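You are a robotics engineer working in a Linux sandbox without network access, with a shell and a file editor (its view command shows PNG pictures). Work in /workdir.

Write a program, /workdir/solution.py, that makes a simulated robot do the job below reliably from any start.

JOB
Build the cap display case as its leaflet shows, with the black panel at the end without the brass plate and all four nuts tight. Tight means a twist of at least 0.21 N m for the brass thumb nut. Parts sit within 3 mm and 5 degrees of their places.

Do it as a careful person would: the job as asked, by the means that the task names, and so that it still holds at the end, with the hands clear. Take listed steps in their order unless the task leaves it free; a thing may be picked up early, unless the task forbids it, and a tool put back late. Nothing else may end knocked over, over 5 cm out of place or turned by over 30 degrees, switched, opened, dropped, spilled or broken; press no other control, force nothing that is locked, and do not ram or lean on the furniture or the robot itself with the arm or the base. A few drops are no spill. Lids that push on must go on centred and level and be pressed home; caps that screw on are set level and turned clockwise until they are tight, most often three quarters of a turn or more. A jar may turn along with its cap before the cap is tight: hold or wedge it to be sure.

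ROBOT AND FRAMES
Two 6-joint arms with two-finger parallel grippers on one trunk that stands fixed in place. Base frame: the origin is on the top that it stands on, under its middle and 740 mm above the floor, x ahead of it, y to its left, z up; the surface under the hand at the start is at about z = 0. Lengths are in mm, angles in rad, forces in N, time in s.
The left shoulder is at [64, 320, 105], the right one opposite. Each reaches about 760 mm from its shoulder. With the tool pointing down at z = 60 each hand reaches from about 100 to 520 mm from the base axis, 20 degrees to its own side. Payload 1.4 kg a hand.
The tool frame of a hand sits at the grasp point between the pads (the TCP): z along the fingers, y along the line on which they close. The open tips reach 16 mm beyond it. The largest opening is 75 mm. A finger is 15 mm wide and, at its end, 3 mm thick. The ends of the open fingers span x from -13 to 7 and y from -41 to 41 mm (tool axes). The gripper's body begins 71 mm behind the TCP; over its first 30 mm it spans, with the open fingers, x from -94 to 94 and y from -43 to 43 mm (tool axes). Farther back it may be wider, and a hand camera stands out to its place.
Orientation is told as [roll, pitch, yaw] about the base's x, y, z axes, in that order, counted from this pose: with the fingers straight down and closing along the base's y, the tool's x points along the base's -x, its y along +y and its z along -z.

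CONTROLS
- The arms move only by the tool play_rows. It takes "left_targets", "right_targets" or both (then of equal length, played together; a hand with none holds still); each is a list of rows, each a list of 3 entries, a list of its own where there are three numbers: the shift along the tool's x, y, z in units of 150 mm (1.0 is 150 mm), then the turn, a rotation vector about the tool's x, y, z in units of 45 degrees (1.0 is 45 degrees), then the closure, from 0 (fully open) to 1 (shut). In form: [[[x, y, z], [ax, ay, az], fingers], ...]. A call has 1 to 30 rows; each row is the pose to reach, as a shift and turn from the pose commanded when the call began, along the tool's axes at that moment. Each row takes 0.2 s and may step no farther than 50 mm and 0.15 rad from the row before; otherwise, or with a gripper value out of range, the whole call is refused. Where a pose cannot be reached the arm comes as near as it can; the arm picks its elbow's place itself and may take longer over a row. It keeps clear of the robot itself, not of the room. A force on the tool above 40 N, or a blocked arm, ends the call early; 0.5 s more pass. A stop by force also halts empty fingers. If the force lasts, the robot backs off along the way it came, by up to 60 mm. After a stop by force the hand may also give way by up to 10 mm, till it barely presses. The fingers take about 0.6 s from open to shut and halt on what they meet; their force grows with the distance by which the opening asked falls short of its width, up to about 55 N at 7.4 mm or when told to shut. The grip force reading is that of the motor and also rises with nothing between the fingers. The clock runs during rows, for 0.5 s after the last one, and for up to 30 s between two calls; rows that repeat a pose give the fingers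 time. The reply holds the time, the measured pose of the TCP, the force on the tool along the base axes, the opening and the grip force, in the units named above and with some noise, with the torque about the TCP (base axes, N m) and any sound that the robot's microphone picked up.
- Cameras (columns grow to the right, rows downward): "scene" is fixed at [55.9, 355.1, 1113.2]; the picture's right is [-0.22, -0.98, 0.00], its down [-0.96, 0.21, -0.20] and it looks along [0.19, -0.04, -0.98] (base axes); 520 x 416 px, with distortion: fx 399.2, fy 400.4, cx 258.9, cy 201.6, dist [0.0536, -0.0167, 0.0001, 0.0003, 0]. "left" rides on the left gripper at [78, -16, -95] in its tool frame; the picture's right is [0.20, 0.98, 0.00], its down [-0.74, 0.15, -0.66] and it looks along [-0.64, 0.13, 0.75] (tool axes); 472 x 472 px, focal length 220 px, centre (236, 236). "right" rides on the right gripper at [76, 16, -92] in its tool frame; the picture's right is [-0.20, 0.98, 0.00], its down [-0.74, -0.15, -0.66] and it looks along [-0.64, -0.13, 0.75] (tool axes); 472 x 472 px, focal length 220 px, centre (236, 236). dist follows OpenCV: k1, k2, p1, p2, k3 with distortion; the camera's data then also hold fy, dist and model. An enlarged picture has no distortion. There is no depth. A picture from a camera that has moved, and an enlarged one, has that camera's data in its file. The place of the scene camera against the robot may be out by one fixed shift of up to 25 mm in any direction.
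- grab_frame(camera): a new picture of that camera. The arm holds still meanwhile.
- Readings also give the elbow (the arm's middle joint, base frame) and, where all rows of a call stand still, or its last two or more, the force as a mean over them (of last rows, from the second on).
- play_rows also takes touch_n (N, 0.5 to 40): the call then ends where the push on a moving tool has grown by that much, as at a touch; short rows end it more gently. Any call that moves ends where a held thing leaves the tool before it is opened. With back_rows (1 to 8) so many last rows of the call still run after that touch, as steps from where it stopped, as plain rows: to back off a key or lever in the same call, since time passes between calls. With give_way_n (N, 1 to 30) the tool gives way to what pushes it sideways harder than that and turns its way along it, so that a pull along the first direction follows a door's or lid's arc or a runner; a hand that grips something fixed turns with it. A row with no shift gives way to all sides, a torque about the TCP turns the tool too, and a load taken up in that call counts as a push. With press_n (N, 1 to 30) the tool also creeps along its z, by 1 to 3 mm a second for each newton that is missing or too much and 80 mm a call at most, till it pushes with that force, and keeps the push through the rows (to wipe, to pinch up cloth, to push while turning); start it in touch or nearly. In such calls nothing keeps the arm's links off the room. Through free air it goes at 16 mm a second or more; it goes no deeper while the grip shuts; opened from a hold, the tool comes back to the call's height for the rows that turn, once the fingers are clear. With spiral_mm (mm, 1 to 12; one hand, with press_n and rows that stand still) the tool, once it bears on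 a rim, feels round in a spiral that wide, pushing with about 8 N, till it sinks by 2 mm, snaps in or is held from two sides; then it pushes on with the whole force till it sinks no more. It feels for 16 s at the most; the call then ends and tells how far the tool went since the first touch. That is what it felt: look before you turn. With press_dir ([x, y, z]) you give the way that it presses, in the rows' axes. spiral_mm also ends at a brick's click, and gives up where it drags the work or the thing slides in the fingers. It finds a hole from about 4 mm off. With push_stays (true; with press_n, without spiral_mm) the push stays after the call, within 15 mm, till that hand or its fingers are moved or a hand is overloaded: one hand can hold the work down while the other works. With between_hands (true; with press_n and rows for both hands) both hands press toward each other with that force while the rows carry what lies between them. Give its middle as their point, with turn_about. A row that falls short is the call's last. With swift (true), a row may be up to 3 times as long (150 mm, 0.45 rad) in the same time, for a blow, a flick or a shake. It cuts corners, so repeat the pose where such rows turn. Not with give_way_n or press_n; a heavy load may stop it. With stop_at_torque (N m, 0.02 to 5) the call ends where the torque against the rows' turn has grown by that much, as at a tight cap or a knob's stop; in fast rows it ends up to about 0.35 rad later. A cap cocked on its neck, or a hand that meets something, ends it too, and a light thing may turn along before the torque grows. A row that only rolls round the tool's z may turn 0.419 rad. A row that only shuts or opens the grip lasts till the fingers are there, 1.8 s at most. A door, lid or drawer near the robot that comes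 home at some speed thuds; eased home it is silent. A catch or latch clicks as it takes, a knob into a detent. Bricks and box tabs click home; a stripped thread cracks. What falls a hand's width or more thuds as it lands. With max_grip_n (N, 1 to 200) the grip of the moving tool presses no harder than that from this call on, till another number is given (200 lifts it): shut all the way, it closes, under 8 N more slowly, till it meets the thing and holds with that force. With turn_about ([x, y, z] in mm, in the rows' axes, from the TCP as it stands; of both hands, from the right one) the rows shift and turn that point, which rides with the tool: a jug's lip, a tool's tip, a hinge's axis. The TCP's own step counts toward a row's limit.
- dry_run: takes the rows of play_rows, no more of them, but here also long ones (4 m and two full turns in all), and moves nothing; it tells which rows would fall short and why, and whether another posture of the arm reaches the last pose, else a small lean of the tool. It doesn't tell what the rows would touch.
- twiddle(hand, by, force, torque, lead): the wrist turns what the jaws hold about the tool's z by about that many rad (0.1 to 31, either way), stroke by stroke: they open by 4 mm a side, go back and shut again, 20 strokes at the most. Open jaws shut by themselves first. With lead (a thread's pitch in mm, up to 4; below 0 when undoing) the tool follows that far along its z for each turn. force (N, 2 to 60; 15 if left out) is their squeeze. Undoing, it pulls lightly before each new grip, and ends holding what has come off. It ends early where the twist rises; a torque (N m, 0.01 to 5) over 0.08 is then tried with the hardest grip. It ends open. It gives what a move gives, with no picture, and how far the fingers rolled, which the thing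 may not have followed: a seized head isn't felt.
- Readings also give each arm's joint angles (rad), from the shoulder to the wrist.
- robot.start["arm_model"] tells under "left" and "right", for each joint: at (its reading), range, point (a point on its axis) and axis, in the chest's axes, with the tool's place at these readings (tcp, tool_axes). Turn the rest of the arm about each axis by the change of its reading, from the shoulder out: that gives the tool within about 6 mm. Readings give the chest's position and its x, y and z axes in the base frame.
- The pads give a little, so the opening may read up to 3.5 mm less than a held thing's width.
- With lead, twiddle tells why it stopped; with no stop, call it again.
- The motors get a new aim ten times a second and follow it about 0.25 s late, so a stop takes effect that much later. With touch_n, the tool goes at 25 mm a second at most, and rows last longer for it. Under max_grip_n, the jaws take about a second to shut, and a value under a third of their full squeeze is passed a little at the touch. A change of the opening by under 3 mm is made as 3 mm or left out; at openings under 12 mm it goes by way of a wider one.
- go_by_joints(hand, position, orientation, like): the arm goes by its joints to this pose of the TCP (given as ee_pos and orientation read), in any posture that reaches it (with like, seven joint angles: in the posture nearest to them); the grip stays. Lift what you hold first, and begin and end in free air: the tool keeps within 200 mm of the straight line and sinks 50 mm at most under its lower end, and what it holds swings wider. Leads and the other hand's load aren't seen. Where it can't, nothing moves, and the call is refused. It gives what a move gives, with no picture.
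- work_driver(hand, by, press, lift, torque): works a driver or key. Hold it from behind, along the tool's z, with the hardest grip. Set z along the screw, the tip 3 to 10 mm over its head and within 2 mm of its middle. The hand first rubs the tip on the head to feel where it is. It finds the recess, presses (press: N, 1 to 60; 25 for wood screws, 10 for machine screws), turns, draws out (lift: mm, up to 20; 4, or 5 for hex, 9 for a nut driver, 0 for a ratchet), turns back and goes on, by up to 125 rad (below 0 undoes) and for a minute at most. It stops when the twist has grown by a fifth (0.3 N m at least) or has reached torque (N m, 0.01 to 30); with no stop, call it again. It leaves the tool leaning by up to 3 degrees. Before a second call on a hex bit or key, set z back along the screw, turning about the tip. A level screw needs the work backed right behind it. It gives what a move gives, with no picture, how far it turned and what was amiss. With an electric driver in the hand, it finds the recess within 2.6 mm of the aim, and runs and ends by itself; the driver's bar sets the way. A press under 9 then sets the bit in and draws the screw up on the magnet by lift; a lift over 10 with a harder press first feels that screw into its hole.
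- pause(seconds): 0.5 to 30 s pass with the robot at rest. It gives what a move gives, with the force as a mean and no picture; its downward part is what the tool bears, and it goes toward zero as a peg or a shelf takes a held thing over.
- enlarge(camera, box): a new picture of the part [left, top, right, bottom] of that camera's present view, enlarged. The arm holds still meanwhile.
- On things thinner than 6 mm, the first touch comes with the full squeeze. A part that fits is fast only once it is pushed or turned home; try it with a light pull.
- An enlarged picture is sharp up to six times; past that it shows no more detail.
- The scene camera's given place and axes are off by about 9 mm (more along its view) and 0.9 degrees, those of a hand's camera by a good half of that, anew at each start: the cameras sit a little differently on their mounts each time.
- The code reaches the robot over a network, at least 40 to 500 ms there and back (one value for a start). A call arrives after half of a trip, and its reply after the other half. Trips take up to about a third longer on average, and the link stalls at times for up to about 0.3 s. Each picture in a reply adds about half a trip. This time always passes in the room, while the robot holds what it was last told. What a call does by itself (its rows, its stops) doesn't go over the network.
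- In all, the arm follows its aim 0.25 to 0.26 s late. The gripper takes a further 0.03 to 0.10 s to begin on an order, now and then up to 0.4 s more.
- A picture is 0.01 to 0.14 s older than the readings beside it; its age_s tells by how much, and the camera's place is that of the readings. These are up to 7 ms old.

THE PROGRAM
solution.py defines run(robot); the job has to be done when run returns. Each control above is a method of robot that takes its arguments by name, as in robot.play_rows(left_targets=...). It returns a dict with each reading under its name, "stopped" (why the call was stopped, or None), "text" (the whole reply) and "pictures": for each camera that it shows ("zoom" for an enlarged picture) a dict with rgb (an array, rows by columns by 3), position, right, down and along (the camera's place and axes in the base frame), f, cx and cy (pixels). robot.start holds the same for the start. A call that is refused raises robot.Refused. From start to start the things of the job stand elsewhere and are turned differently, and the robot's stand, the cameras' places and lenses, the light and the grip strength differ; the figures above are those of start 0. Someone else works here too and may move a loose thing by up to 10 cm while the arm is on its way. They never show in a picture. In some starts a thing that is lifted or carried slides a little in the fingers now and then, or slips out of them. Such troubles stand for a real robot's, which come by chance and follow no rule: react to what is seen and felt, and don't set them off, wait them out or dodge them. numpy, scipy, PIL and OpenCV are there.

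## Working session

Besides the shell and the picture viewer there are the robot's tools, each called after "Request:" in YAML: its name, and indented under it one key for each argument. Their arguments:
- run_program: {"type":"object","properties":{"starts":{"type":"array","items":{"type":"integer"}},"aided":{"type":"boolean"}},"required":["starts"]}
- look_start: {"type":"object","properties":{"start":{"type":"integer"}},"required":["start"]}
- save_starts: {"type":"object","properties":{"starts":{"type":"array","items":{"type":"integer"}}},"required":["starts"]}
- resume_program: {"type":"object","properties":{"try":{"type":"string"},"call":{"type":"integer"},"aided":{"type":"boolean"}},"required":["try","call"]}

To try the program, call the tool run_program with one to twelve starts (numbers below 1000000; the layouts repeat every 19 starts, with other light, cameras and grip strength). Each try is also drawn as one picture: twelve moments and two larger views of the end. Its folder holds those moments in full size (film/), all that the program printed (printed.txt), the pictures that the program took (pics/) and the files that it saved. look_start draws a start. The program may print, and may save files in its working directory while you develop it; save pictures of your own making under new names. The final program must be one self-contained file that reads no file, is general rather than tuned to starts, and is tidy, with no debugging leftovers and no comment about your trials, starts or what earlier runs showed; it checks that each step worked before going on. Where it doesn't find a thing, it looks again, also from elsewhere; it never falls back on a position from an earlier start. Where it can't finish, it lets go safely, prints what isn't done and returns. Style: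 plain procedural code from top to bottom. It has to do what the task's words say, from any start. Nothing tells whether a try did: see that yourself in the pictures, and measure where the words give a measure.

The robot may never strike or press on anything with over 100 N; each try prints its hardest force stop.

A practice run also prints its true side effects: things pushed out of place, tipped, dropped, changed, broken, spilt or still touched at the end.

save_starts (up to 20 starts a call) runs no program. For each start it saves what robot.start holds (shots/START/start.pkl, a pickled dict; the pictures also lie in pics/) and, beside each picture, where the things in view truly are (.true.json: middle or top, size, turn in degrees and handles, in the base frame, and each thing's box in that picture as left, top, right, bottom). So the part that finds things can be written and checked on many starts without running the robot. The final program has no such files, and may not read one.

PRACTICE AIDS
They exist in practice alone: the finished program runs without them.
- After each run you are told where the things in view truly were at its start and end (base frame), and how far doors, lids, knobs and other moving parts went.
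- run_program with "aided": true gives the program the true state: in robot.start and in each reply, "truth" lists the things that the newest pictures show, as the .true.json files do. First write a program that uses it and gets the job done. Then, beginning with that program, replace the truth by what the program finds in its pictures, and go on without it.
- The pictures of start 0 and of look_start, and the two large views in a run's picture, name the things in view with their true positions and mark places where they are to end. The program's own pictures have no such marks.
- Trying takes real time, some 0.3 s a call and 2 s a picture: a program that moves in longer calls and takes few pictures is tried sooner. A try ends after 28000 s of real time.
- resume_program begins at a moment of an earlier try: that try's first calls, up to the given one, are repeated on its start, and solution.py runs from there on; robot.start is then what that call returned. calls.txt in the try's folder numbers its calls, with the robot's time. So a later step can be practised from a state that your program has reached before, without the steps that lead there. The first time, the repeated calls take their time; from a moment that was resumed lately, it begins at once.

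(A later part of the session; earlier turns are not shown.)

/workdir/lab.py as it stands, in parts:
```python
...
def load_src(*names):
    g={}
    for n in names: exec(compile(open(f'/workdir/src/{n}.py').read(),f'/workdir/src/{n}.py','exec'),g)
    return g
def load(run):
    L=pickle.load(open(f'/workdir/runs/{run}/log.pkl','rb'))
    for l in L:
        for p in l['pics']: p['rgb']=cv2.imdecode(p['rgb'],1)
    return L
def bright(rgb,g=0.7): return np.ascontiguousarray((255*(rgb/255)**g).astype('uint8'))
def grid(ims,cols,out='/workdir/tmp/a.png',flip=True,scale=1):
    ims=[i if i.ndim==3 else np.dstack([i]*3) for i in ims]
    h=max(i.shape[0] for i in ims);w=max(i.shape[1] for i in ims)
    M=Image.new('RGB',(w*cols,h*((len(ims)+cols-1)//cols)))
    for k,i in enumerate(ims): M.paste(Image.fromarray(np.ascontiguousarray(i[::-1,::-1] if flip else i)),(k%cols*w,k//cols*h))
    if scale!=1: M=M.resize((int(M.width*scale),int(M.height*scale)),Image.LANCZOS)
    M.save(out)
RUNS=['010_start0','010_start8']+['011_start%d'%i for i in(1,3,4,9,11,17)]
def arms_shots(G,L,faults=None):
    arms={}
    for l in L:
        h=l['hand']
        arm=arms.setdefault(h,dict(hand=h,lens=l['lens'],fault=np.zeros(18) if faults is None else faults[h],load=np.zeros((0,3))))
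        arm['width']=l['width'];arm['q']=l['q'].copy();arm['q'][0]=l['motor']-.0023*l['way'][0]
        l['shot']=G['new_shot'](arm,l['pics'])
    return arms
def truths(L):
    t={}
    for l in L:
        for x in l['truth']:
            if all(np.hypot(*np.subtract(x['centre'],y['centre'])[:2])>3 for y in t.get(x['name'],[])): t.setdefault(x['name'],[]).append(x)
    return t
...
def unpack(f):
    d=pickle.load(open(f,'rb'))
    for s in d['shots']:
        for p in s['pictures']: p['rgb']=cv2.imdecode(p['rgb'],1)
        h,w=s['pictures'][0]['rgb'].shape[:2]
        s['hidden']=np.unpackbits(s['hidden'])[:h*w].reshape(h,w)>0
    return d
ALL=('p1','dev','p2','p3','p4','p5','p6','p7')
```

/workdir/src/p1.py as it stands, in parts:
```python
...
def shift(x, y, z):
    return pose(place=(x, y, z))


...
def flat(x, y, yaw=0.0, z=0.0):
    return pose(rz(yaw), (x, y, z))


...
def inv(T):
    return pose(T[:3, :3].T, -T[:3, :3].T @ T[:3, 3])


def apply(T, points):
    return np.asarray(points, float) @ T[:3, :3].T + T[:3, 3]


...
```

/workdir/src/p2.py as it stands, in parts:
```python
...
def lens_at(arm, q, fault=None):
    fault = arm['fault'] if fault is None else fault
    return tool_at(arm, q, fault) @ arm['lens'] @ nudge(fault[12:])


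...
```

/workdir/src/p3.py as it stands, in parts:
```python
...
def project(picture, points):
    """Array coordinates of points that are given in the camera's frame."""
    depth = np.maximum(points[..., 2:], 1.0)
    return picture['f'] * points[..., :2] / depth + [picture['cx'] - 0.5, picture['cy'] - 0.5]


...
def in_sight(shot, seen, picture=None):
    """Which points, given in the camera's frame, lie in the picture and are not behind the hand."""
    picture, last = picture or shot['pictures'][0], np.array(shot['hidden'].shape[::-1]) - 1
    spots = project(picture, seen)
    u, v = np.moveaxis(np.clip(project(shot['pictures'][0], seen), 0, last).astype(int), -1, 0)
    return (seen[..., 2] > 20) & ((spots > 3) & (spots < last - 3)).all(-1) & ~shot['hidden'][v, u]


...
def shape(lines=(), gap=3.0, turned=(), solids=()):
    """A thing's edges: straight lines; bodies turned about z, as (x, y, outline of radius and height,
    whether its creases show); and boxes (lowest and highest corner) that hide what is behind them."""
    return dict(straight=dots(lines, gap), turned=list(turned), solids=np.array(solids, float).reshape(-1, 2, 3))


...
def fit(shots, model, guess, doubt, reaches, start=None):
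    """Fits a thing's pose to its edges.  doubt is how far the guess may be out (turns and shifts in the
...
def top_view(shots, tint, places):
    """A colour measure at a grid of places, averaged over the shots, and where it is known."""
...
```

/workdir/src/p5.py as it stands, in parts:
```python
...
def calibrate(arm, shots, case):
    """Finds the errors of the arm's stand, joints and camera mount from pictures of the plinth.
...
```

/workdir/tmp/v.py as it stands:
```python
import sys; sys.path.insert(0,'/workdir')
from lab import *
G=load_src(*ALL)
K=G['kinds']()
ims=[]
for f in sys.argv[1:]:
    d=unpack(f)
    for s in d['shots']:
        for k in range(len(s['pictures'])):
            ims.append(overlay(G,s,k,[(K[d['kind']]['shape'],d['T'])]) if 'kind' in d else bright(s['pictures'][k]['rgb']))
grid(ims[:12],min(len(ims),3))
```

```bash
cd /workdir && cut -c1-190 runs/021_start0/out.txt | tail -n +26
```

```text
[441] CHECKPOINT 3 real 82 s
[441] STEP 3 lid
[448] hover lid [338.7 -39.2  -0.1] d [ 0. -0.  0.] [-0.4  0.3 -0.3] yaw 0.7 lean [0.  0.1] agree 0.95 err[-3. -0.]
[451] gripped 27.0 [ 0.05  0.09 -0.27  0.44 -0.25  0.2 ]
[451] haul [  13.67 -116.58] -0.39575787214691616 [ 3.48 -0.87  7.51 -7.11 -2.3  -3.31] [-1.2 -1.3  2. ] [ 0.17 -0.02  0.  ]
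[452] haul [  12.46 -103.11] -0.6889247695532923 [ 3.09 -1.48  7.32 -8.13 -2.62 -7.52] [1.1 3.7 1.2] [-0.46  0.02 -0.02]
[453] haul [  9.36 -86.63] -0.48380684037718424 [-6.98 -3.93  8.3  -0.55 -1.82  0.42] [ 0.4  3.1 -0.1] [-0.27  0.    0.03]
[454] haul [  6.91 -71.88] -0.3657949963886189 [-5.47 -3.24  5.09  9.88 -8.5   0.48] [1.2 2.6 0. ] [-0.13  0.01  0.  ]
[455] haul [  5.16 -54.91] -0.5293421336950743 [ -6.48  -8.71  11.14  12.87 -19.91   1.12] [ 0.9  3.6 -0.3] [ 0.02 -0.01  0.  ]
[456] haul [  1.69 -38.28] -0.49191901114094705 [ -5.45  -4.68   2.99  24.69 -27.28  -0.67] [ 1.8  3.3 -0.3] [0.14 0.03 0.01]
[457] haul [  0.77 -22.69] -0.35886160051571636 [ -2.28  -8.86   6.63  29.34 -33.3    8.33] [ 0.3  2.6 -1. ] [ 0.43  0.03 -0.02]
[458] haul [ 2.25 -5.23] -0.46523441190786485 [ -5.04 -11.32   8.39  32.4  -38.58  14.16] [ 1.9  3.1 -1.5] [ 0.16  0.04 -0.01]
[459] haul [1.09 2.38] -0.07826676542420685 [ -6.42  -1.4   -7.02  42.93 -43.09  18.26] [-0.1  0.7 -3.7] [ 0.33 -0.05 -0.03]
[460] haul [0.78 1.57] 0.6232087530868213 [ -0.46   1.23 -11.09  40.13 -47.75   6.49] [-1.4 -0.7 -1.7] [0.52 0.03 0.06]
[479] locate lid [ 352.  -156.3    0.3] d [-0.1  0.1 -2.3] [-0.  -0.3  0.3] yaw 5.7 lean [0.1 0.1] agree 0.73 err[-3.  1.]
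[480] CHECKPOINT 4 real 118 s
[480] STEP 4 plinth
[480] plinth [  0.     0.   -13.27  38.47 105.86   0.  ] [-28.19 -94.72] 13.336061503194953
[480] drag (28.5, 0.0, 35) [-28.19 -94.72] tilt 0.0 0.3
[486] gripped 11.2
[486] haul [-28.29 -96.04] -0.7522903117270872 [ 1.27 -0.5   1.71 -0.64  3.14  1.4 ] [0.4 1.  2.4] [0.01 0.01 0.04]
[487] haul [-26.56 -91.46] -0.7920409689878483 [ 2.87  0.87 -3.01  3.94 -7.39  2.95] [ 0.3  6.4 -0.9] [-0.22 -0.01  0.1 ]
[488] haul [-24.85 -82.18] -0.44621651102056603 [-17.77   2.4   -8.93   6.97 -47.39  16.4 ] [ 1.   7.2 -0.7] [-0.1  -0.03  0.04]
[489] haul [-20.53 -65.78] -0.4825710000823875 [-25.32  -3.66  -3.68   2.86 -85.82  22.76] [ 0.6  7.2 -1.7] [ 0.11 -0.06  0.03]
[490] haul [-15.52 -50.7 ] -0.4442325411508392 [ -19.75   -8.25    0.29    1.13 -102.2    26.  ] [ 2.6  4.7 -6.5] [-0.02  0.05 -0.13]
[491] haul [ -8.85 -34.01] -0.22808696752964863 [ -21.39   -5.54   -4.8     4.77 -110.44   31.44] [ 2.1  5.2 -2. ] [ 0.17  0.04 -0.05]
[492] haul [ -3.27 -19.57] -0.2891350879984316 [ -18.74   -1.2   -11.62    6.46 -113.9    32.58] [ 2.2  7.4 -1.7] [ 0.06 -0.08 -0.08]
[493] haul [ 2.97 -1.56] -0.11041772688864171 [ -24.62   -0.77  -15.1     0.61 -114.16   37.21] [ 0.9  6.3 -1.9] [ 0.08  0.02 -0.05]
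[494] haul [2.86 0.32] -0.047209891927131764 [ -21.38   -8.09   -9.    -16.17 -107.86   37.68] [ 3.6  4.8 -2.1] [ 0.05  0.07 -0.1 ]
[495] haul [2.76 0.22] 0.05515080929831839 [ -19.    -12.74   -5.55  -28.55 -100.72   38.99] [ 2.6  4.7 -1.7] [ 0.06  0.07 -0.12]
[496] haul [2.83 0.28] -0.1610596059322731 [-16.34 -17.7   -1.22 -41.96 -95.52  38.04] [ 2.3  2.8 -2.5] [ 0.19  0.03 -0.17]
[497] haul [3.05 0.07] -0.16525658942153143 [-13.68 -17.91  -3.44 -48.25 -89.67  37.51] [ 0.3  4.5 -3.2] [ 0.15  0.09 -0.2 ]
[498] haul [2.9  0.09] -0.1704750874622789 [-11.03 -15.2   -9.32 -51.82 -84.33  36.16] [-2.4  5.2 -4. ] [ 0.09 -0.02 -0.1 ]
[499] haul [2.74 0.03] -0.35638446775068644 [ -8.37 -11.21 -16.61 -53.33 -79.51  34.48] [-3.9  5.  -4.1] [-0.01 -0.04 -0.14]
[500] haul [2.62 0.48] -0.2577284644781983 [ -5.71 -11.75 -19.16 -59.43 -75.6   32.55] [-2.6  3.8 -3.1] [-0.11  0.03 -0.14]
[501] haul [2.53 0.56] -0.15864582507825276 [ -3.24 -14.86 -18.13 -67.98 -69.24  31.37] [-2.2  2.2 -2.9] [ 0.1   0.07 -0.16]
[502] haul [ 2.12 -0.01] -0.050065995723137746 [ -0.76 -18.25 -16.28 -77.03 -62.88  29.72] [-1.6  2.7 -4.2] [ 0.19  0.06 -0.15]
[521] locate plinth [283.8 119.5  -0.2] d [ 0.1 -0.   0.5] [-0.7 -0.7 -0.2] yaw -8.0 lean [-0.  -0.1] agree 0.79 err[-2.  1.]
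[521] plinth [  0.09  -0.04 -20.9  -12.12  23.87  -0.17] [-3.76  7.76] 21.01173147449982
[521] drag (-146.0, -98.0, 118) [ 55.2  -72.17] tilt 19.999999999999993 0.1258733501057383
[527] gripped 5.3
[527] haul [ 56.12 -72.12] 0.604730392847074 [ 3.81 -1.22  0.27  2.24 -2.89 -0.8 ] [ 1.1 -1.3  0.9] [ 0.19  0.13 -0.02]
[528] haul [ 50.47 -59.54] -0.031002916394385238 [11.19  4.73 -2.61  6.21 -9.73 -7.36] [-5.2  1.9  0.9] [-0.49 -0.67  0.09]
[529] haul [ 41.66 -45.12] 0.11306162278098952 [14.38  3.77 -2.51 -9.36 12.15  2.06] [-4.8  2.3 -0.2] [-0.33 -0.5   0.06]
[530] haul [ 34.22 -32.8 ] -0.0953750148193393 [ 13.72  -0.85   1.86 -16.44  30.67   6.92] [-7.5  1.9  0.8] [-0.21 -0.32  0.  ]
[531] haul [ 24.02 -20.46] 0.023587611074418646 [ 19.5    4.81  -5.37 -17.78  43.88   0.43] [-5.7  0.9  0.2] [-0.23 -0.26  0.04]
[532] haul [13.31 -7.64] -0.07323323688956407 [ 20.84   6.93  -8.41 -18.41  55.97  -4.4 ] [-6.5  1.5 -0.1] [-0.27 -0.26  0.03]
[533] haul [2.5 1.5] 0.20389392963926412 [ 24.21   7.51 -10.12 -16.11  67.86  -8.59] [-6.5  0.2  0.2] [-0.21 -0.18  0.03]
[534] haul [1.41 2.2 ] 0.102997258843331 [ 28.49   7.77 -10.12 -14.17  76.01  -9.39] [-7.8 -1.  -0.7] [-0.08 -0.13  0.04]
[535] haul [0.53 2.3 ] 0.19261401204232698 [ 30.75   4.05  -5.48 -13.43  84.39  -6.27] [-7.  -4.1 -0.2] [ 0.11 -0.17  0.04]
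[553] locate plinth [309.6  84.4   0. ] d [-0.1 -0.  -2.4] [ 2.1 -6.5  0. ] yaw 7.9 lean [-0.1  0.1] agree 0.77 err[-2. -1.]
[553] plinth [ -0.06  -0.04  -5.11   5.15 -16.13   0.01] [-14.71  20.73] 5.139131082254167
[553] drag (28.5, 0.0, 35) [-14.71  20.73] tilt 0.0 0.25790139075476803
[564] gripped 11.5
[564] haul [-16.78  22.2 ] -1.2180161296997127 [ 7.36  3.89 -2.61  2.22  5.67 -4.23] [-2.1  0.3 -1.1] [ 0.   -0.09 -0.05]
[565] haul [-15.57  20.45] -0.9972018883262379 [ 7.13  1.35 -4.91 15.79  3.92 -0.73] [ 3.  -6.3 -0.1] [0.47 0.35 0.02]
[566] haul [-10.66  10.9 ] -0.8321600526486463 [ 12.55 -15.36  10.65  61.55   8.04  13.84] [ 4.  -6.1 -1.3] [ 0.21  0.11 -0.12]
[567] haul [-2.98  1.58] -0.52042645977874 [  6.85 -15.99   7.61  96.57  15.87  25.49] [ 5.2 -6.2 -1.7] [0.15 0.16 0.04]
[568] haul [ 0.87 -1.79] -0.4479424502856659 [  4.99 -21.36  11.51 107.37  14.59  21.99] [ 5.5 -3.5 -3.4] [-0.04  0.04  0.03]
[586] locate plinth [293.7 105.1  -0.4] d [-0.1 -0.1  1.3] [-0.7 -0.9 -0.4] yaw 11.1 lean [-0.1  0.1] agree 0.91 err[-2. -0.]
[586] plinth [-0.09 -0.05 -1.89 -5.76  7.57 -0.39] [ 5.   -3.86] 1.9002617206492123
[586] drag (-146.0, -98.0, 118) [ 11.5  -10.14] tilt 20.000000000000085 0.15698082717512474
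[595] gripped 5.3
[595] haul [11.65 -9.72] -1.1516708922732164 [ 7.42 -1.93 -2.72  0.55 -3.37 -1.26] [-1.1  0.6  1.2] [-0.03 -0.06 -0.02]
[596] haul [ 4.21 -0.68] -1.1445322418758224 [ 9.72 -2.36 -6.63  5.79 -5.96 -1.02] [-2.9  1.4 -0.3] [-0.25 -0.46  0.04]
[597] haul [-0.79  2.93] -0.28942154666708575 [18.32 -5.9  -6.01 -3.71 -2.59 -3.2 ] [-1.8 -2.6 -0.6] [ 0.2  -0.12 -0.01]
[598] haul [-1.22  2.44] -0.15992106876538514 [12.65 -7.1  -7.45  9.41 12.24 -1.48] [-0.7 -1.1 -1.1] [-0.17  0.06 -0.04]
[599] haul [-0.64  1.34] -0.20859712619378 [ 7.6  -8.77 -7.36 20.11 22.11 -1.17] [-0.3 -2.4 -0.2] [-0.24  0.08  0.03]
[615] locate plinth [298.   98.9   0. ] d [ 0.  -0.1 -0.4] [-1.  -1.2  0. ] yaw 13.9 lean [-0.1 -0. ] agree 0.78 err[-2. -0.]
[615] plinth [ 0.   -0.05  0.87 -2.9   0.59  0.03] [ 4.03 -0.91] -0.8707050609231541
[615] CHECKPOINT 5 real 201 s
[615] STEP 5 block
[615] grasp cap block 0.28 tilt 20
[621] hover cap block [417.  611.3   1.7] d [-0. -0.  0.] [0.7 1.2 0.1] yaw -1.0 lean [ 0. -0.] agree 0.61 err[ 2. -2.]
[624] gripped 20.5 [ 0.04  0.09 -0.03  0.93  1.06  1.05]
[625] lifted [-2.57 -0.33 -1.74] [-3.9 -2.3 -3.3] 20.5
[635] case plinth [298.6  98.9   0.9] d [-0.  0.  0.] [ 0.5 -0.1  0.9] yaw 13.9 lean [-0.  0.] agree 0.82 err[-2. -0.]
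[635] held cap block [324.8 105.7  52.5] d [-0.2 -0.1  0. ] [ 0.4 -0.3  2.5] yaw -136.2 lean [ 0.3 -0.1] agree 0.65 err[-2.  0.]
[640] lower 21.5 [[0.3, 0.2, 21.5]] [ 1.  -0.8 -0.7] 20.5
[641] lower 16.8 [[0.9, 0.2, 16.8]] [-0.1  0.9  5.4] 20.5
[642] STIR 1 [16.66]
[643] lower 8.4 [[4.6, 0.3, 8.4]] [ 1.5 -1.  -0.4] 20.5
[643] lower 8.4 [[4.6, 0.3, 8.4]] [ 1.5 -1.  -0.4] 20.5
[644] lower 1.9 [[4.6, 0.6, 1.9]] [ 2.4 -0.8  3.6] 20.5
[657] locate cap block [331.3 107.4  24.9] d [ 0.1  0.1 -2.4] [-5.2  2.7  0.8] yaw -138.6 lean [-0.2 -0. ] agree 0.67 err[-1. -1.]
[657] CHECKPOINT 6 real 233 s
[657] STEP 6 post
[657] grasp post 0.18 tilt 54
[662] hover post [203.1 554.  139.9] d [-0.   0.   0.2] [ 0.2 -0.1  0.2] yaw 0.4 lean [ 0.2 -0.1] agree 0.65 err[3. 1.]
[665] gripped 21.7 [ 0.1   0.05 -0.38  0.8   0.37 -0.36]
[666] lifted [-1.33 -1.25 -1.9 ] [ 0.9 -0.3 -0.9] 21.7
[677] case plinth [298.4  99.1   0. ] d [-0.  0.  0.] [ 0.3  0.1 -0. ] yaw 13.9 lean [-0. -0.] agree 0.69 err[-2. -0.]
[677] held post [464.5  38.5 291.9] d [ 0.2 -0.8 -0.5] [ 1.3 -0.4  0.3] yaw -76.7 lean [-0.3  0.4] agree 0.78 err[-2. -1.]
[684] lower 144.5 [[0.2, 0.4, 144.5]] [0.2 0.2 0.5] 21.7
[685] lower 132.2 [[0.3, -1.8, 132.2]] [ 1.7 -0.1  0. ] 21.7
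[685] lower 132.2 [[0.3, -1.8, 132.2]] [ 1.7 -0.1  0. ] 21.7
[686] lower 105.3 [[-0.8, -1.8, 105.3]] [ 2.9 -1.  -0.1] 21.7
[687] lower 79.1 [[-0.8, -1.5, 79.1]] [ 2.6 -0.8  0.5] 21.7
[688] lower 52.7 [[-0.7, -1.6, 52.7]] [ 2.2 -0.9  0.5] 21.7
[689] lower 25.9 [[-0.8, -1.3, 25.9]] [ 2.2 -0.5 -0.3] 21.7
[690] lower 3.6 [[-0.3, -1.6, 3.6]] [0.5 0.7 1.5] 21.7
[691] lower -0.3 [[0.1, -1.9, -0.3]] [ 0.2 -0.4  1.6] 21.7
[705] locate post [462.8  37.1 144.1] d [ 0.1 -0.2  0.5] [ 1.6 -0.7 -0.1] yaw -75.6 lean [-0.2  0.1] agree 0.90 err[-1.  0.]
[705] CHECKPOINT 7 real 282 s
[705] STEP 7 post
[705] grasp post 0.02 tilt 42
[710] hover post [266.7 554.5 140.2] d [-0. -0.  0.] [-0.3  0.2  0. ] yaw 0.1 lean [-0.1 -0.2] agree 0.70 err[3. 0.]
[713] gripped 21.7 [-0.23 -0.17  0.18  0.55 -0.01 -1.04]
[714] lifted [-2.51 -1.5  -5.49] [ 0.2  0.  -1.5] 21.7
[722] case plinth [298.2  97.7   1.6] d [-0.  -0.  -0.1] [-0.1 -1.2  1.5] yaw 13.7 lean [-0.1  0. ] agree 0.67 err[-2.  1.]
[722] held post [131.1 158.1 293.1] d [-0.1 -0.1 -0.2] [ 1.2 -0.5  0.1] yaw -76.4 lean [0.2 0. ] agree 0.79 err[-1.  2.]
[724] lower 145.5 [[-0.3, 0.0, 145.5]] [ 0.4 -0.3  0. ] 21.7
[725] lower 135.4 [[0.1, -0.2, 135.4]] [ 0.4  0.4 -0.2] 21.7
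[725] lower 135.4 [[0.1, -0.2, 135.4]] [ 0.4  0.4 -0.2] 21.7
[726] lower 112.6 [[0.3, 0.3, 112.6]] [0.8 0.1 0.9] 21.7
[727] lower 88.1 [[0.2, -0.6, 88.1]] [0.3 0.1 1.4] 21.7
[728] lower 68.4 [[0.6, 0.4, 68.4]] [ 1.  -0.3  0.8] 21.7
[731] lower 67.8 [[0.0, 0.2, 67.8]] [ 0.2  2.  -3.1] 21.7
[732] lower 45.3 [[-0.6, -0.4, 45.3]] [1.3 1.8 1.4] 21.7
[733] lower 23.6 [[-0.5, -0.1, 23.6]] [-0.3  1.1  1. ] 21.7
[734] lower 2.5 [[-0.5, 0.1, 2.5]] [-0.3  0.7  1.6] 21.7
[748] locate post [131.5 159.7 144.8] d [-0.2  0.3  0.5] [-1.  -1.   0.9] yaw -75.6 lean [ 0.2 -0.3] agree 0.85 err[0. 1.]
[748] CHECKPOINT 8 real 332 s
[748] STEP 8 post
[748] grasp post 0.25 tilt 39
[754] hover post [268.5 617.2 139.9] d [-0.2 -0.   1. ] [ 1.7 -1.2  0.3] yaw 1.5 lean [-0.1  0.1] agree 0.55 err[1. 2.]
[759] gripped 21.7 [-0.21 -0.04  0.19  0.38  0.38 -0.04]
[760] lifted [-1.62 -0.73 -3.25] [-0.1 -1.3 -2.3] 21.7
[768] case plinth [298.  99.   0.] d [-0. -0.  0.] [-0.1  0.1  0. ] yaw 13.9 lean [-0.1 -0. ] agree 0.84 err[-2. -0.]
[768] held post [415.6 229.2 295.7] d [-0.   0.7  0. ] [-0.2 -0.3  1.6] yaw 13.6 lean [0.9 0.4] agree 0.70 err[-1. -2.]
[780] lower 144.7 [[0.2, 0.7, 144.7]] [-0.6  0.5 -2. ] 21.7
[781] lower 134.0 [[0.1, 0.2, 134.0]] [ 0.8 -0.7  0.2] 21.7
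[781] lower 134.0 [[0.1, 0.2, 134.0]] [ 0.8 -0.7  0.2] 21.7
[782] lower 109.8 [[0.2, 0.1, 109.8]] [ 0.7 -1.3  0.2] 21.7
[783] lower 84.3 [[0.5, 0.7, 84.3]] [ 2.  -0.9 -0.7] 21.7
[784] lower 59.7 [[0.9, 0.5, 59.7]] [ 1.  -0.1 -0.1] 21.7
[785] lower 35.7 [[1.1, 0.1, 35.7]] [1.4 0.  0.7] 21.7
[786] lower 15.0 [[2.2, 0.1, 15.0]] [ 1.5 -0.9  1.4] 21.7
[787] lower 1.3 [[2.7, 0.4, 1.3]] [0.8 0.4 1.1] 21.7
[801] locate post [417.7 228.5 143.6] d [-0.  -0.   0.2] [ 1.4 -0.9 -0.6] yaw 14.1 lean [-0.1  0. ] agree 0.80 err[-1. -1.]
[801] CHECKPOINT 9 real 387 s
[801] STEP 9 post
[801] grasp post 0.14 tilt 33
[807] hover post [201.4 618.9 140.2] d [-0.   0.1  1.1] [-1.5  1.1  0.1] yaw -0.1 lean [ 0.1 -0.2] agree 0.72 err[5. 0.]
[810] gripped 21.7 [-0.07 -0.21 -0.17 -1.6   0.63 -1.56]
[811] lifted [-1.89 -1.22 -2.74] [-0.6 -0.9 -1.5] 21.7
[819] case plinth [297.6  98.4   0.2] d [-0. -0. -0.] [-0.6 -0.4  0.2] yaw 13.9 lean [-0.1 -0. ] agree 0.81 err[-1.  1.]
[819] held post [178.1 -30.7 291.4] d [-0.7 -0.7  0. ] [ 0.2  0.2 -1.3] yaw -166.2 lean [ 0.9 -0.6] agree 0.71 err[-2.  2.]
[821] lower 144.4 [[-0.4, -0.2, 144.4]] [ 0.6 -1.4  0.7] 21.7
[822] lower 133.3 [[0.1, -0.6, 133.3]] [ 1.  -0.3  0.7] 21.7
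[822] lower 133.3 [[0.1, -0.6, 133.3]] [ 1.  -0.3  0.7] 21.7
[823] lower 108.9 [[0.2, -0.8, 108.9]] [-0.4 -1.1  0.4] 21.7
[824] lower 86.6 [[0.3, -1.0, 86.6]] [ 1.  -1.1 -0.5] 21.7
[825] lower 63.0 [[0.3, -0.6, 63.0]] [ 1.2 -1.1 -0.4] 21.7
[826] lower 40.1 [[0.8, -1.0, 40.1]] [ 1.2 -0.9 -0.3] 21.7
[827] lower 17.5 [[0.8, -1.0, 17.5]] [ 1.5 -0.2 -0.1] 21.7
[828] lower 0.8 [[1.3, -1.1, 0.8]] [ 1.1 -0.1  2.7] 21.7
[842] locate post [180.  -31.9 143.7] d [0.  0.2 2.3] [-0.2  0.8 -0.2] yaw -163.8 lean [-0.2 -0. ] agree 0.71 err[-2.  2.]
[842] CHECKPOINT 10 real 439 s
[842] STEP 10 panel
[842] grasp short panel 0.16 tilt 32
[849] hover short panel [281.8 358.8 127.9] d [2.3 1.  0.3] [-0.4 -0.4 -0.1] yaw -4.9 lean [ 0.5 -3.2] agree 0.79 err[4. 1.]
[852] gripped 2.5 [-0.49  0.17  0.09  0.21  0.47 -0.11]
[853] lifted [-2.25 -0.32 -5.15] [-0.5 -0.3 -1.9] 2.5
[861] case plinth [298.6  98.5   0.3] d [-0.   0.1 -0. ] [ 0.5 -0.6  0.3] yaw 13.8 lean [0.1 0. ] agree 0.55 err[-3.  0.]
[861] held short panel [155.7  65.9 272.6] d [-0.5 -0.7  0.2] [-1.6 -0.   2.1] yaw -76.0 lean [0.2 0.8] agree 0.79 err[ 0. -2.]
[864] corner 0 3 [[-0.8, -0.5, 2.2], [-0.7, -0.5, 7.5]] [1.  1.6 4.1]
[865] corner 0 4.5 [[-1.0, 0.5, 1.7], [-1.0, 0.5, 7.3]] [-0.4  2.2  2.8]
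[866] corner 0 6 [[-1.1, 1.0, 1.8], [-1.1, 0.9, 7.2]] [-0.4  1.5  1.7]
[867] corner 0 7.5 [[-0.9, -0.8, 1.7], [-0.8, 0.1, 7.2]] [-0.6  2.1  0.9]
[868] corner 0 0 [[-0.4, 1.0, 1.6], [-0.3, 2.3, 6.4]] [-1.6  1.6  1.5]
[868] TROUBLE the panel does not go into its slot
```

View /workdir/runs/021_start0/film.png

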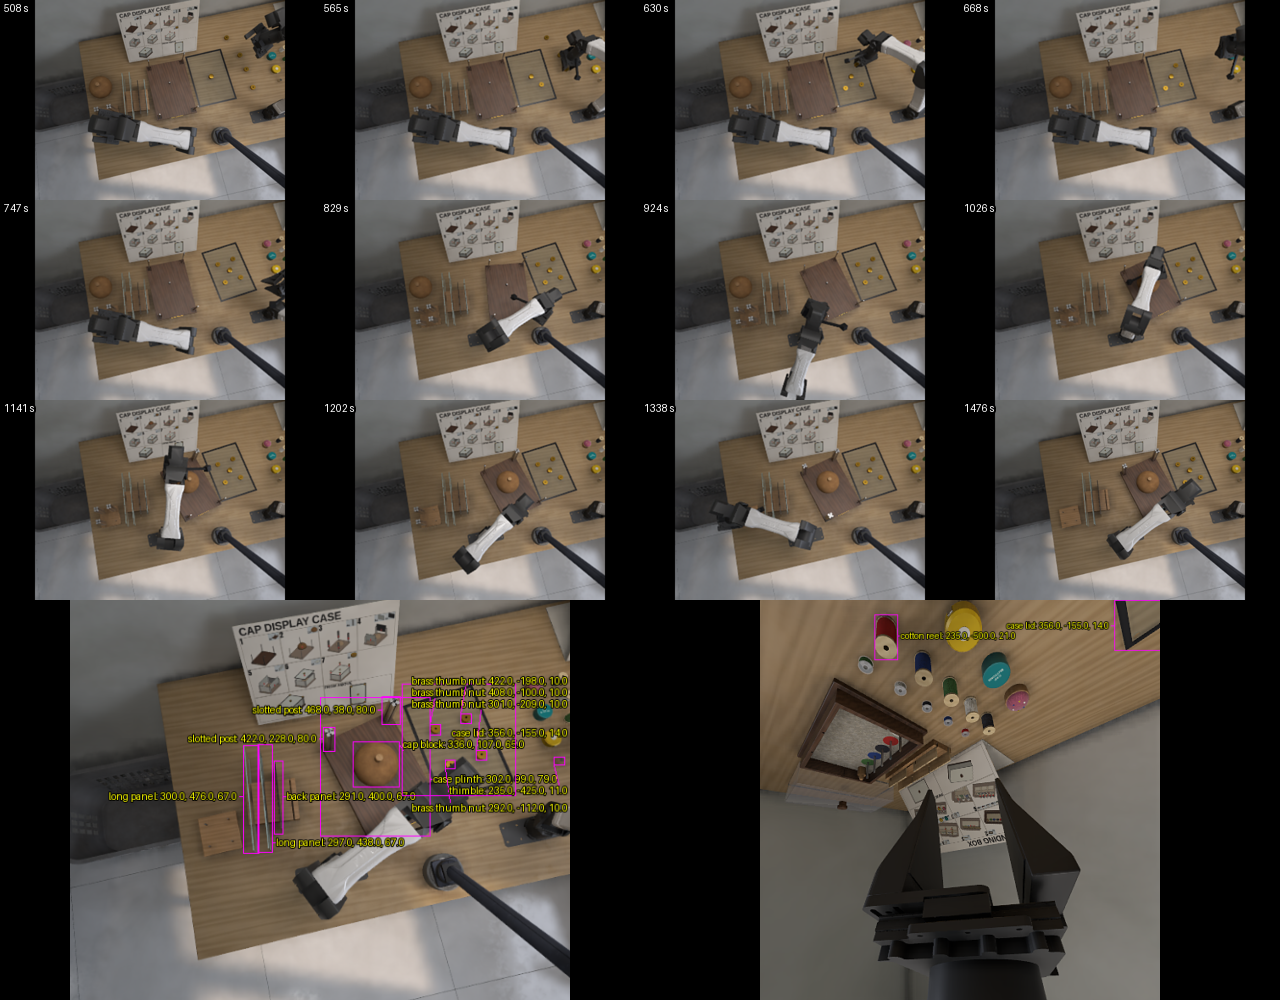

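```bash
cd /workdir && ls runs/021_start0/*.pkl | tr '\n' ' '; python3 tmp/v.py runs/021_start0/k0861_held_short.pkl runs/021_start0/k0635_case_plinth.pkl
```

```text
runs/021_start0/k0361_hover_nut.pkl runs/021_start0/k0383_hover_nut.pkl runs/021_start0/k0405_hover_nut.pkl runs/021_start0/k0424_hover_nut.pkl runs/021_start0/k0448_hover_lid.pkl runs/021_start0/k0479_locate_lid.pkl runs/021_start0/k0521_locate_plinth.pkl runs/021_start0/k0553_locate_plinth.pkl runs/021_start0/k0586_locate_plinth.pkl runs/021_start0/k0615_locate_plinth.pkl runs/021_start0/k0621_hover_cap.pkl runs/021_start0/k0635_case_plinth.pkl runs/021_start0/k0635_held_cap.pkl runs/021_start0/k0657_locate_cap.pkl runs/021_start0/k0662_hover_post.pkl runs/021_start0/k0677_case_plinth.pkl runs/021_start0/k0677_held_post.pkl runs/021_start0/k0705_locate_post.pkl runs/021_start0/k0710_hover_post.pkl runs/021_start0/k0722_case_plinth.pkl runs/021_start0/k0722_held_post.pkl runs/021_start0/k0748_locate_post.pkl runs/021_start0/k0754_hover_post.pkl runs/021_start0/k0768_case_plinth.pkl runs/021_start0/k0768_held_post.pkl runs/021_start0/k0801_locate_post.pkl runs/021_start0/k0807_hover_post.pkl runs/021_start0/k0819_case_plinth.pkl runs/021_start0/k0819_held_post.pkl runs/021_start0/k0842_locate_post.pkl runs/021_start0/k0849_hover_short.pkl runs/021_start0/k0861_case_plinth.pkl runs/021_start0/k0861_held_short.pkl runs/021_start0/settle.pkl runs/021_start0/state10.pkl runs/021_start0/state3.pkl runs/021_start0/state4.pkl runs/021_start0/state5.pkl runs/021_start0/state6.pkl runs/021_start0/state7.pkl runs/021_start0/state8.pkl runs/021_start0/state9.pkl 
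```

View /workdir/tmp/a.png

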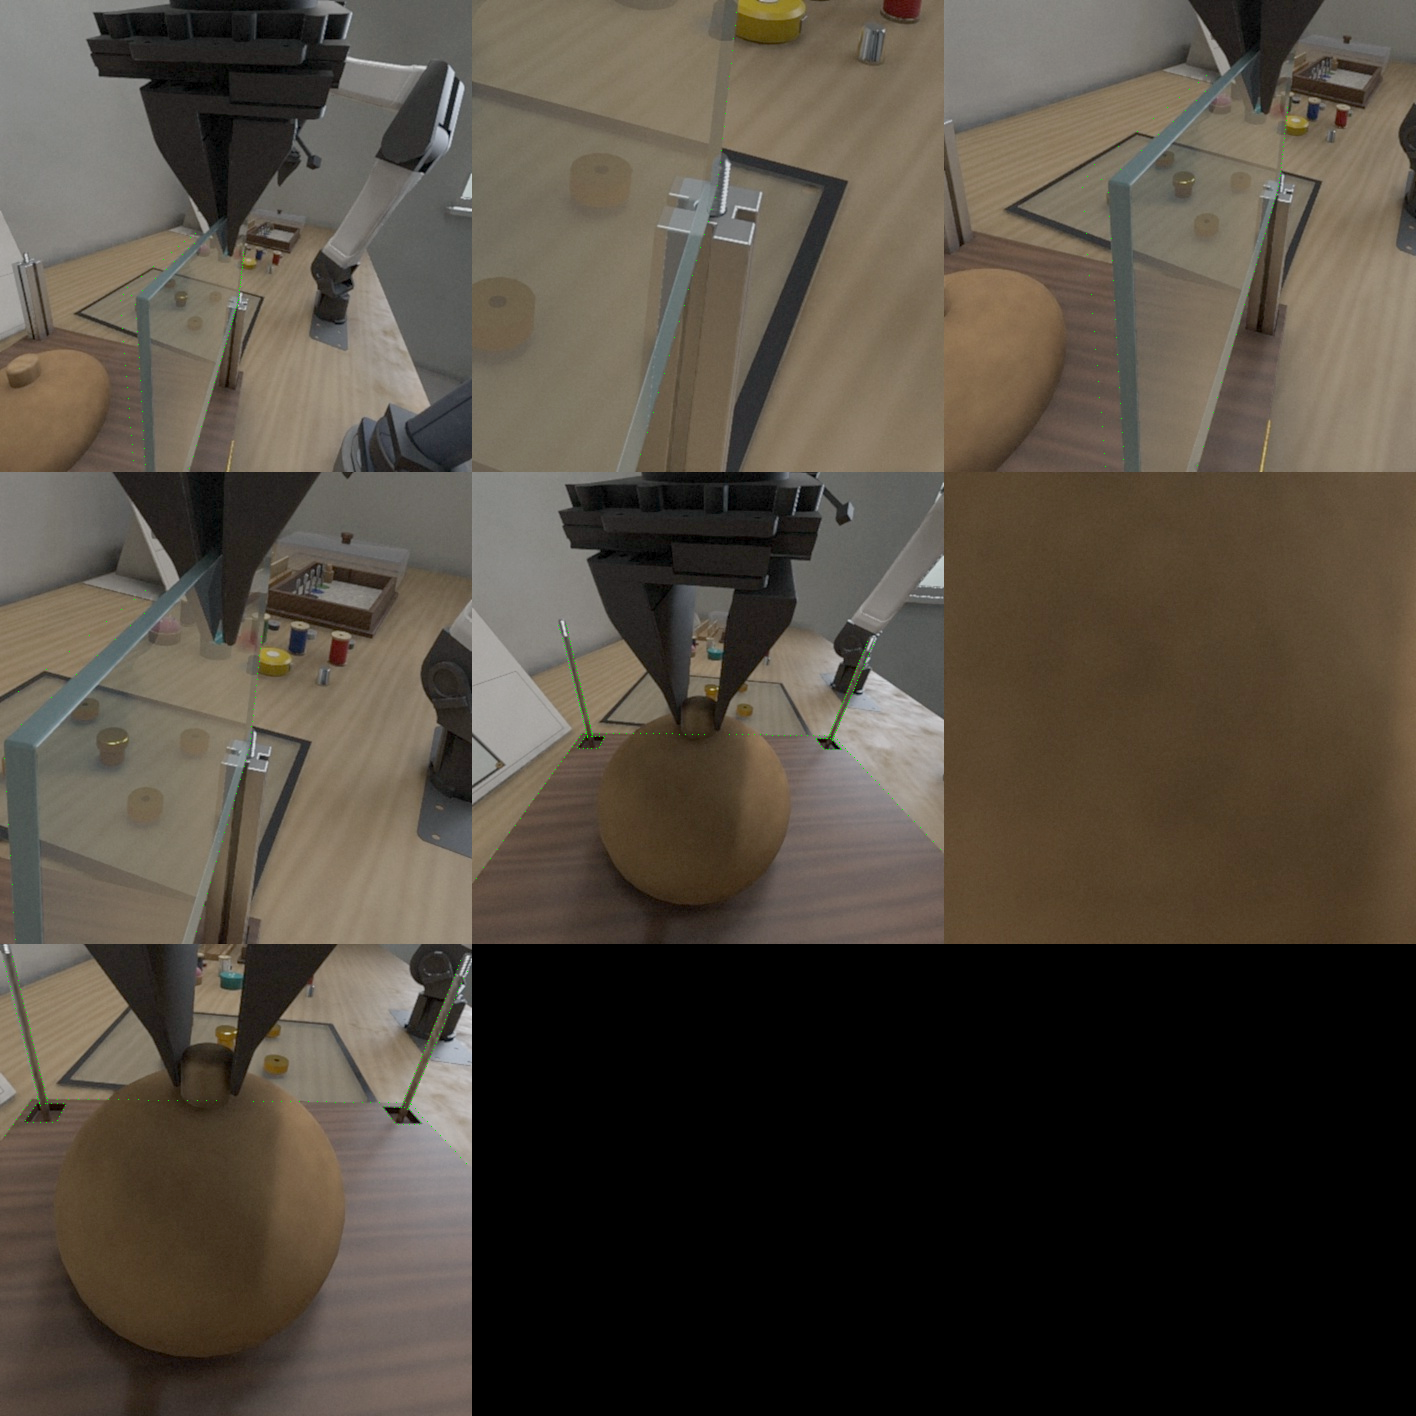

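```bash
cd /workdir && cat > tmp/t.py <<'EOF'
import sys;sys.path.insert(0,'.')
from lab import *
G=load_src(*ALL,'p8');globals().update(G)
ims=[]
for f in ('021_start0/k0615_locate_plinth','021_start0/k0586_locate_plinth'):
    d=unpack('runs/%s.pkl'%f)
    for s in d['shots']:
        C=inv(s['eye'])@d['T']
        best=None
        for p in s['pictures']:
            c=apply(C,np.array([[31,0,33.]]))
            if in_sight(s,c,p)[0] and (best is None or p['f']>best['f']): best=p
        if best is None: continue
        p=best;u,v=project(p,c)[0];h=int(30*p['f']/c[0,2]);k=220/h
        M=np.array([[k,0,220-k*u],[0,k,220-k*v]]);im=cv2.warpAffine(bright(p['rgb'],.6),M,(440,440),flags=cv2.INTER_CUBIC)
        for x,col in((28.5,(0,255,0)),(34,(255,0,0))):
            for z in(24,34,43):
                a=project(p,apply(C,np.array([x,0,z])))*k+M[:,2];cv2.circle(im,tuple(a.round().astype(int).tolist()),2,col,-1)
        ims.append(im)
grid(ims,3)
EOF
python3 tmp/t.py
```

```text
(no output)
```

View /workdir/tmp/a.png

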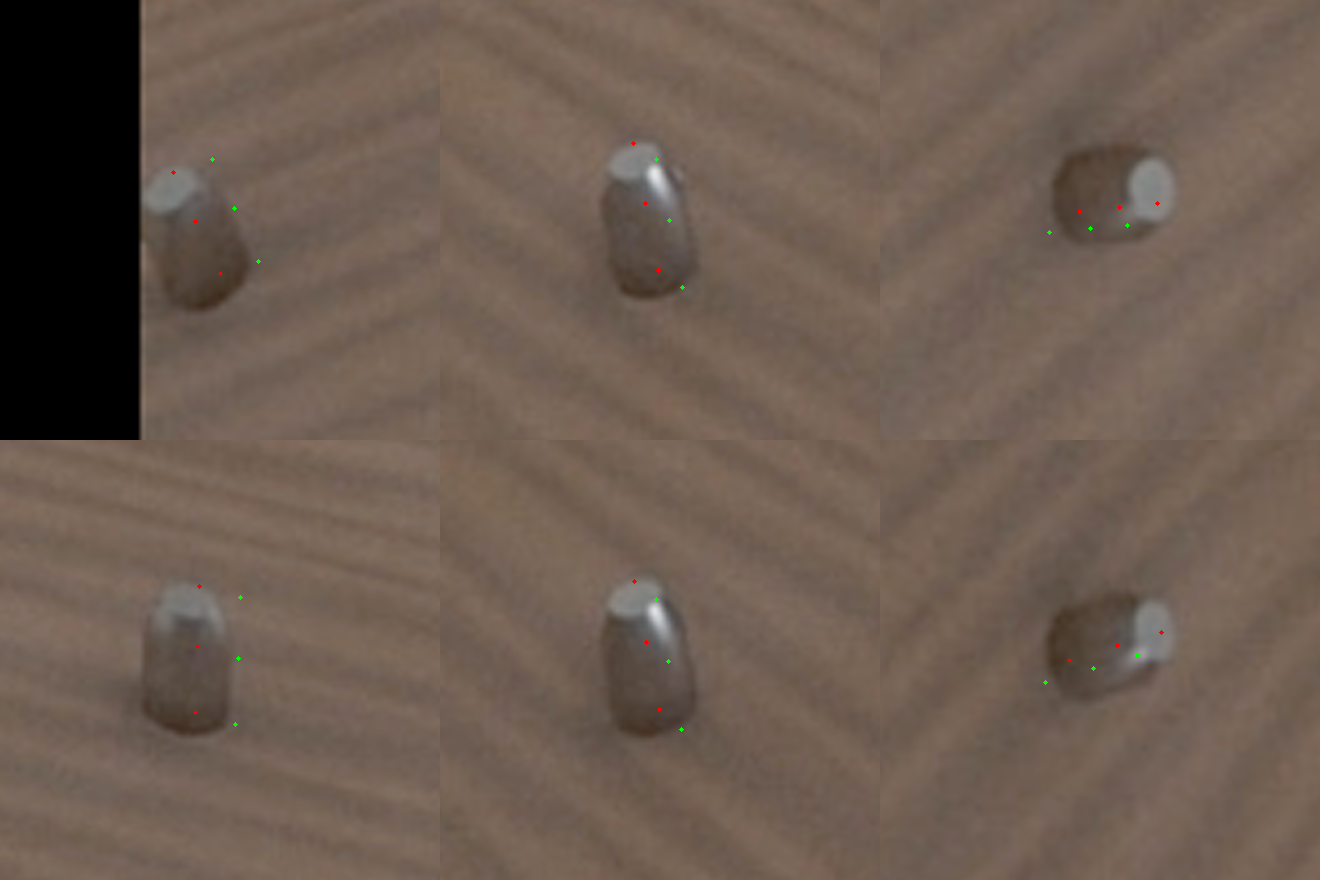

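```bash
cd /workdir && cat > tmp/t.py <<'EOF'
import sys;sys.path.insert(0,'.')
from lab import *
G=load_src(*ALL,'p8');globals().update(G)
peg=shape(turned=[(0,0,[(0,24),(6,24),(6,36),(3.5,42),(0,42)],False)])
ims=[]
for run in RUNS:
    L=load(run);arms=arms_shots(G,L);arm=arms['left']
    shots=[l['shot'] for l in L if l['hand']=='left']
    t=truths(L)['case plinth'][0];guess=flat(*t['centre'][:2],np.radians(t['yaw']+90))
    cal=[s for s in shots if in_sight(s,apply(inv(s['eye'])@guess,np.array([[30,0,24.]])))[0]][:24]
    case=calibrate(arm,cal,guess)
    if case is None: print(run,'none');continue
    for s in cal: s['eye']=lens_at(arm,s['q'])
    r=[fit(cal,peg,case@shift(x,0,0),[.001]*3+[8,8,.3],(5,3,2,1.5)) for x in (25,30,35,40)]
    T,a,_=max(r,key=lambda x:x[1]);print(run,len(cal),(inv(case)@T)[:3,3],a,flush=True)
    P=np.dstack(np.broadcast_arrays(np.arange(-20,80,.4)[:,None],np.arange(-50,50,.4),41.))
    v,k=top_view(cal,(0,0,1),apply(case,P));im=np.clip((v-np.median(v))*200+100,0,255).astype('uint8');im[125,::5]=255;im[::5,125]=255;ims.append(im)
grid(ims,4)
EOF
OMP_NUM_THREADS=1 python3 tmp/t.py
```

```text
010_start0 24 [35.05 -0.02 -0.18] 0.6786631912799673
010_start8 24 [35.    0.12 -0.28] 0.7491924094078555
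011_start1 24 [34.81 -0.   -0.11] 0.6923068330779327
011_start3 24 [34.98  0.18 -0.19] 0.6927462772887634
011_start4 24 [35.24 -0.18 -0.23] 0.708908256842597
011_start9 24 [34.92  0.05 -0.11] 0.6601032735934096
011_start11 24 [35.05  0.04 -0.31] 0.7413520935523528
011_start17 24 [35.14  0.18 -0.25] 0.7882793019636424
```

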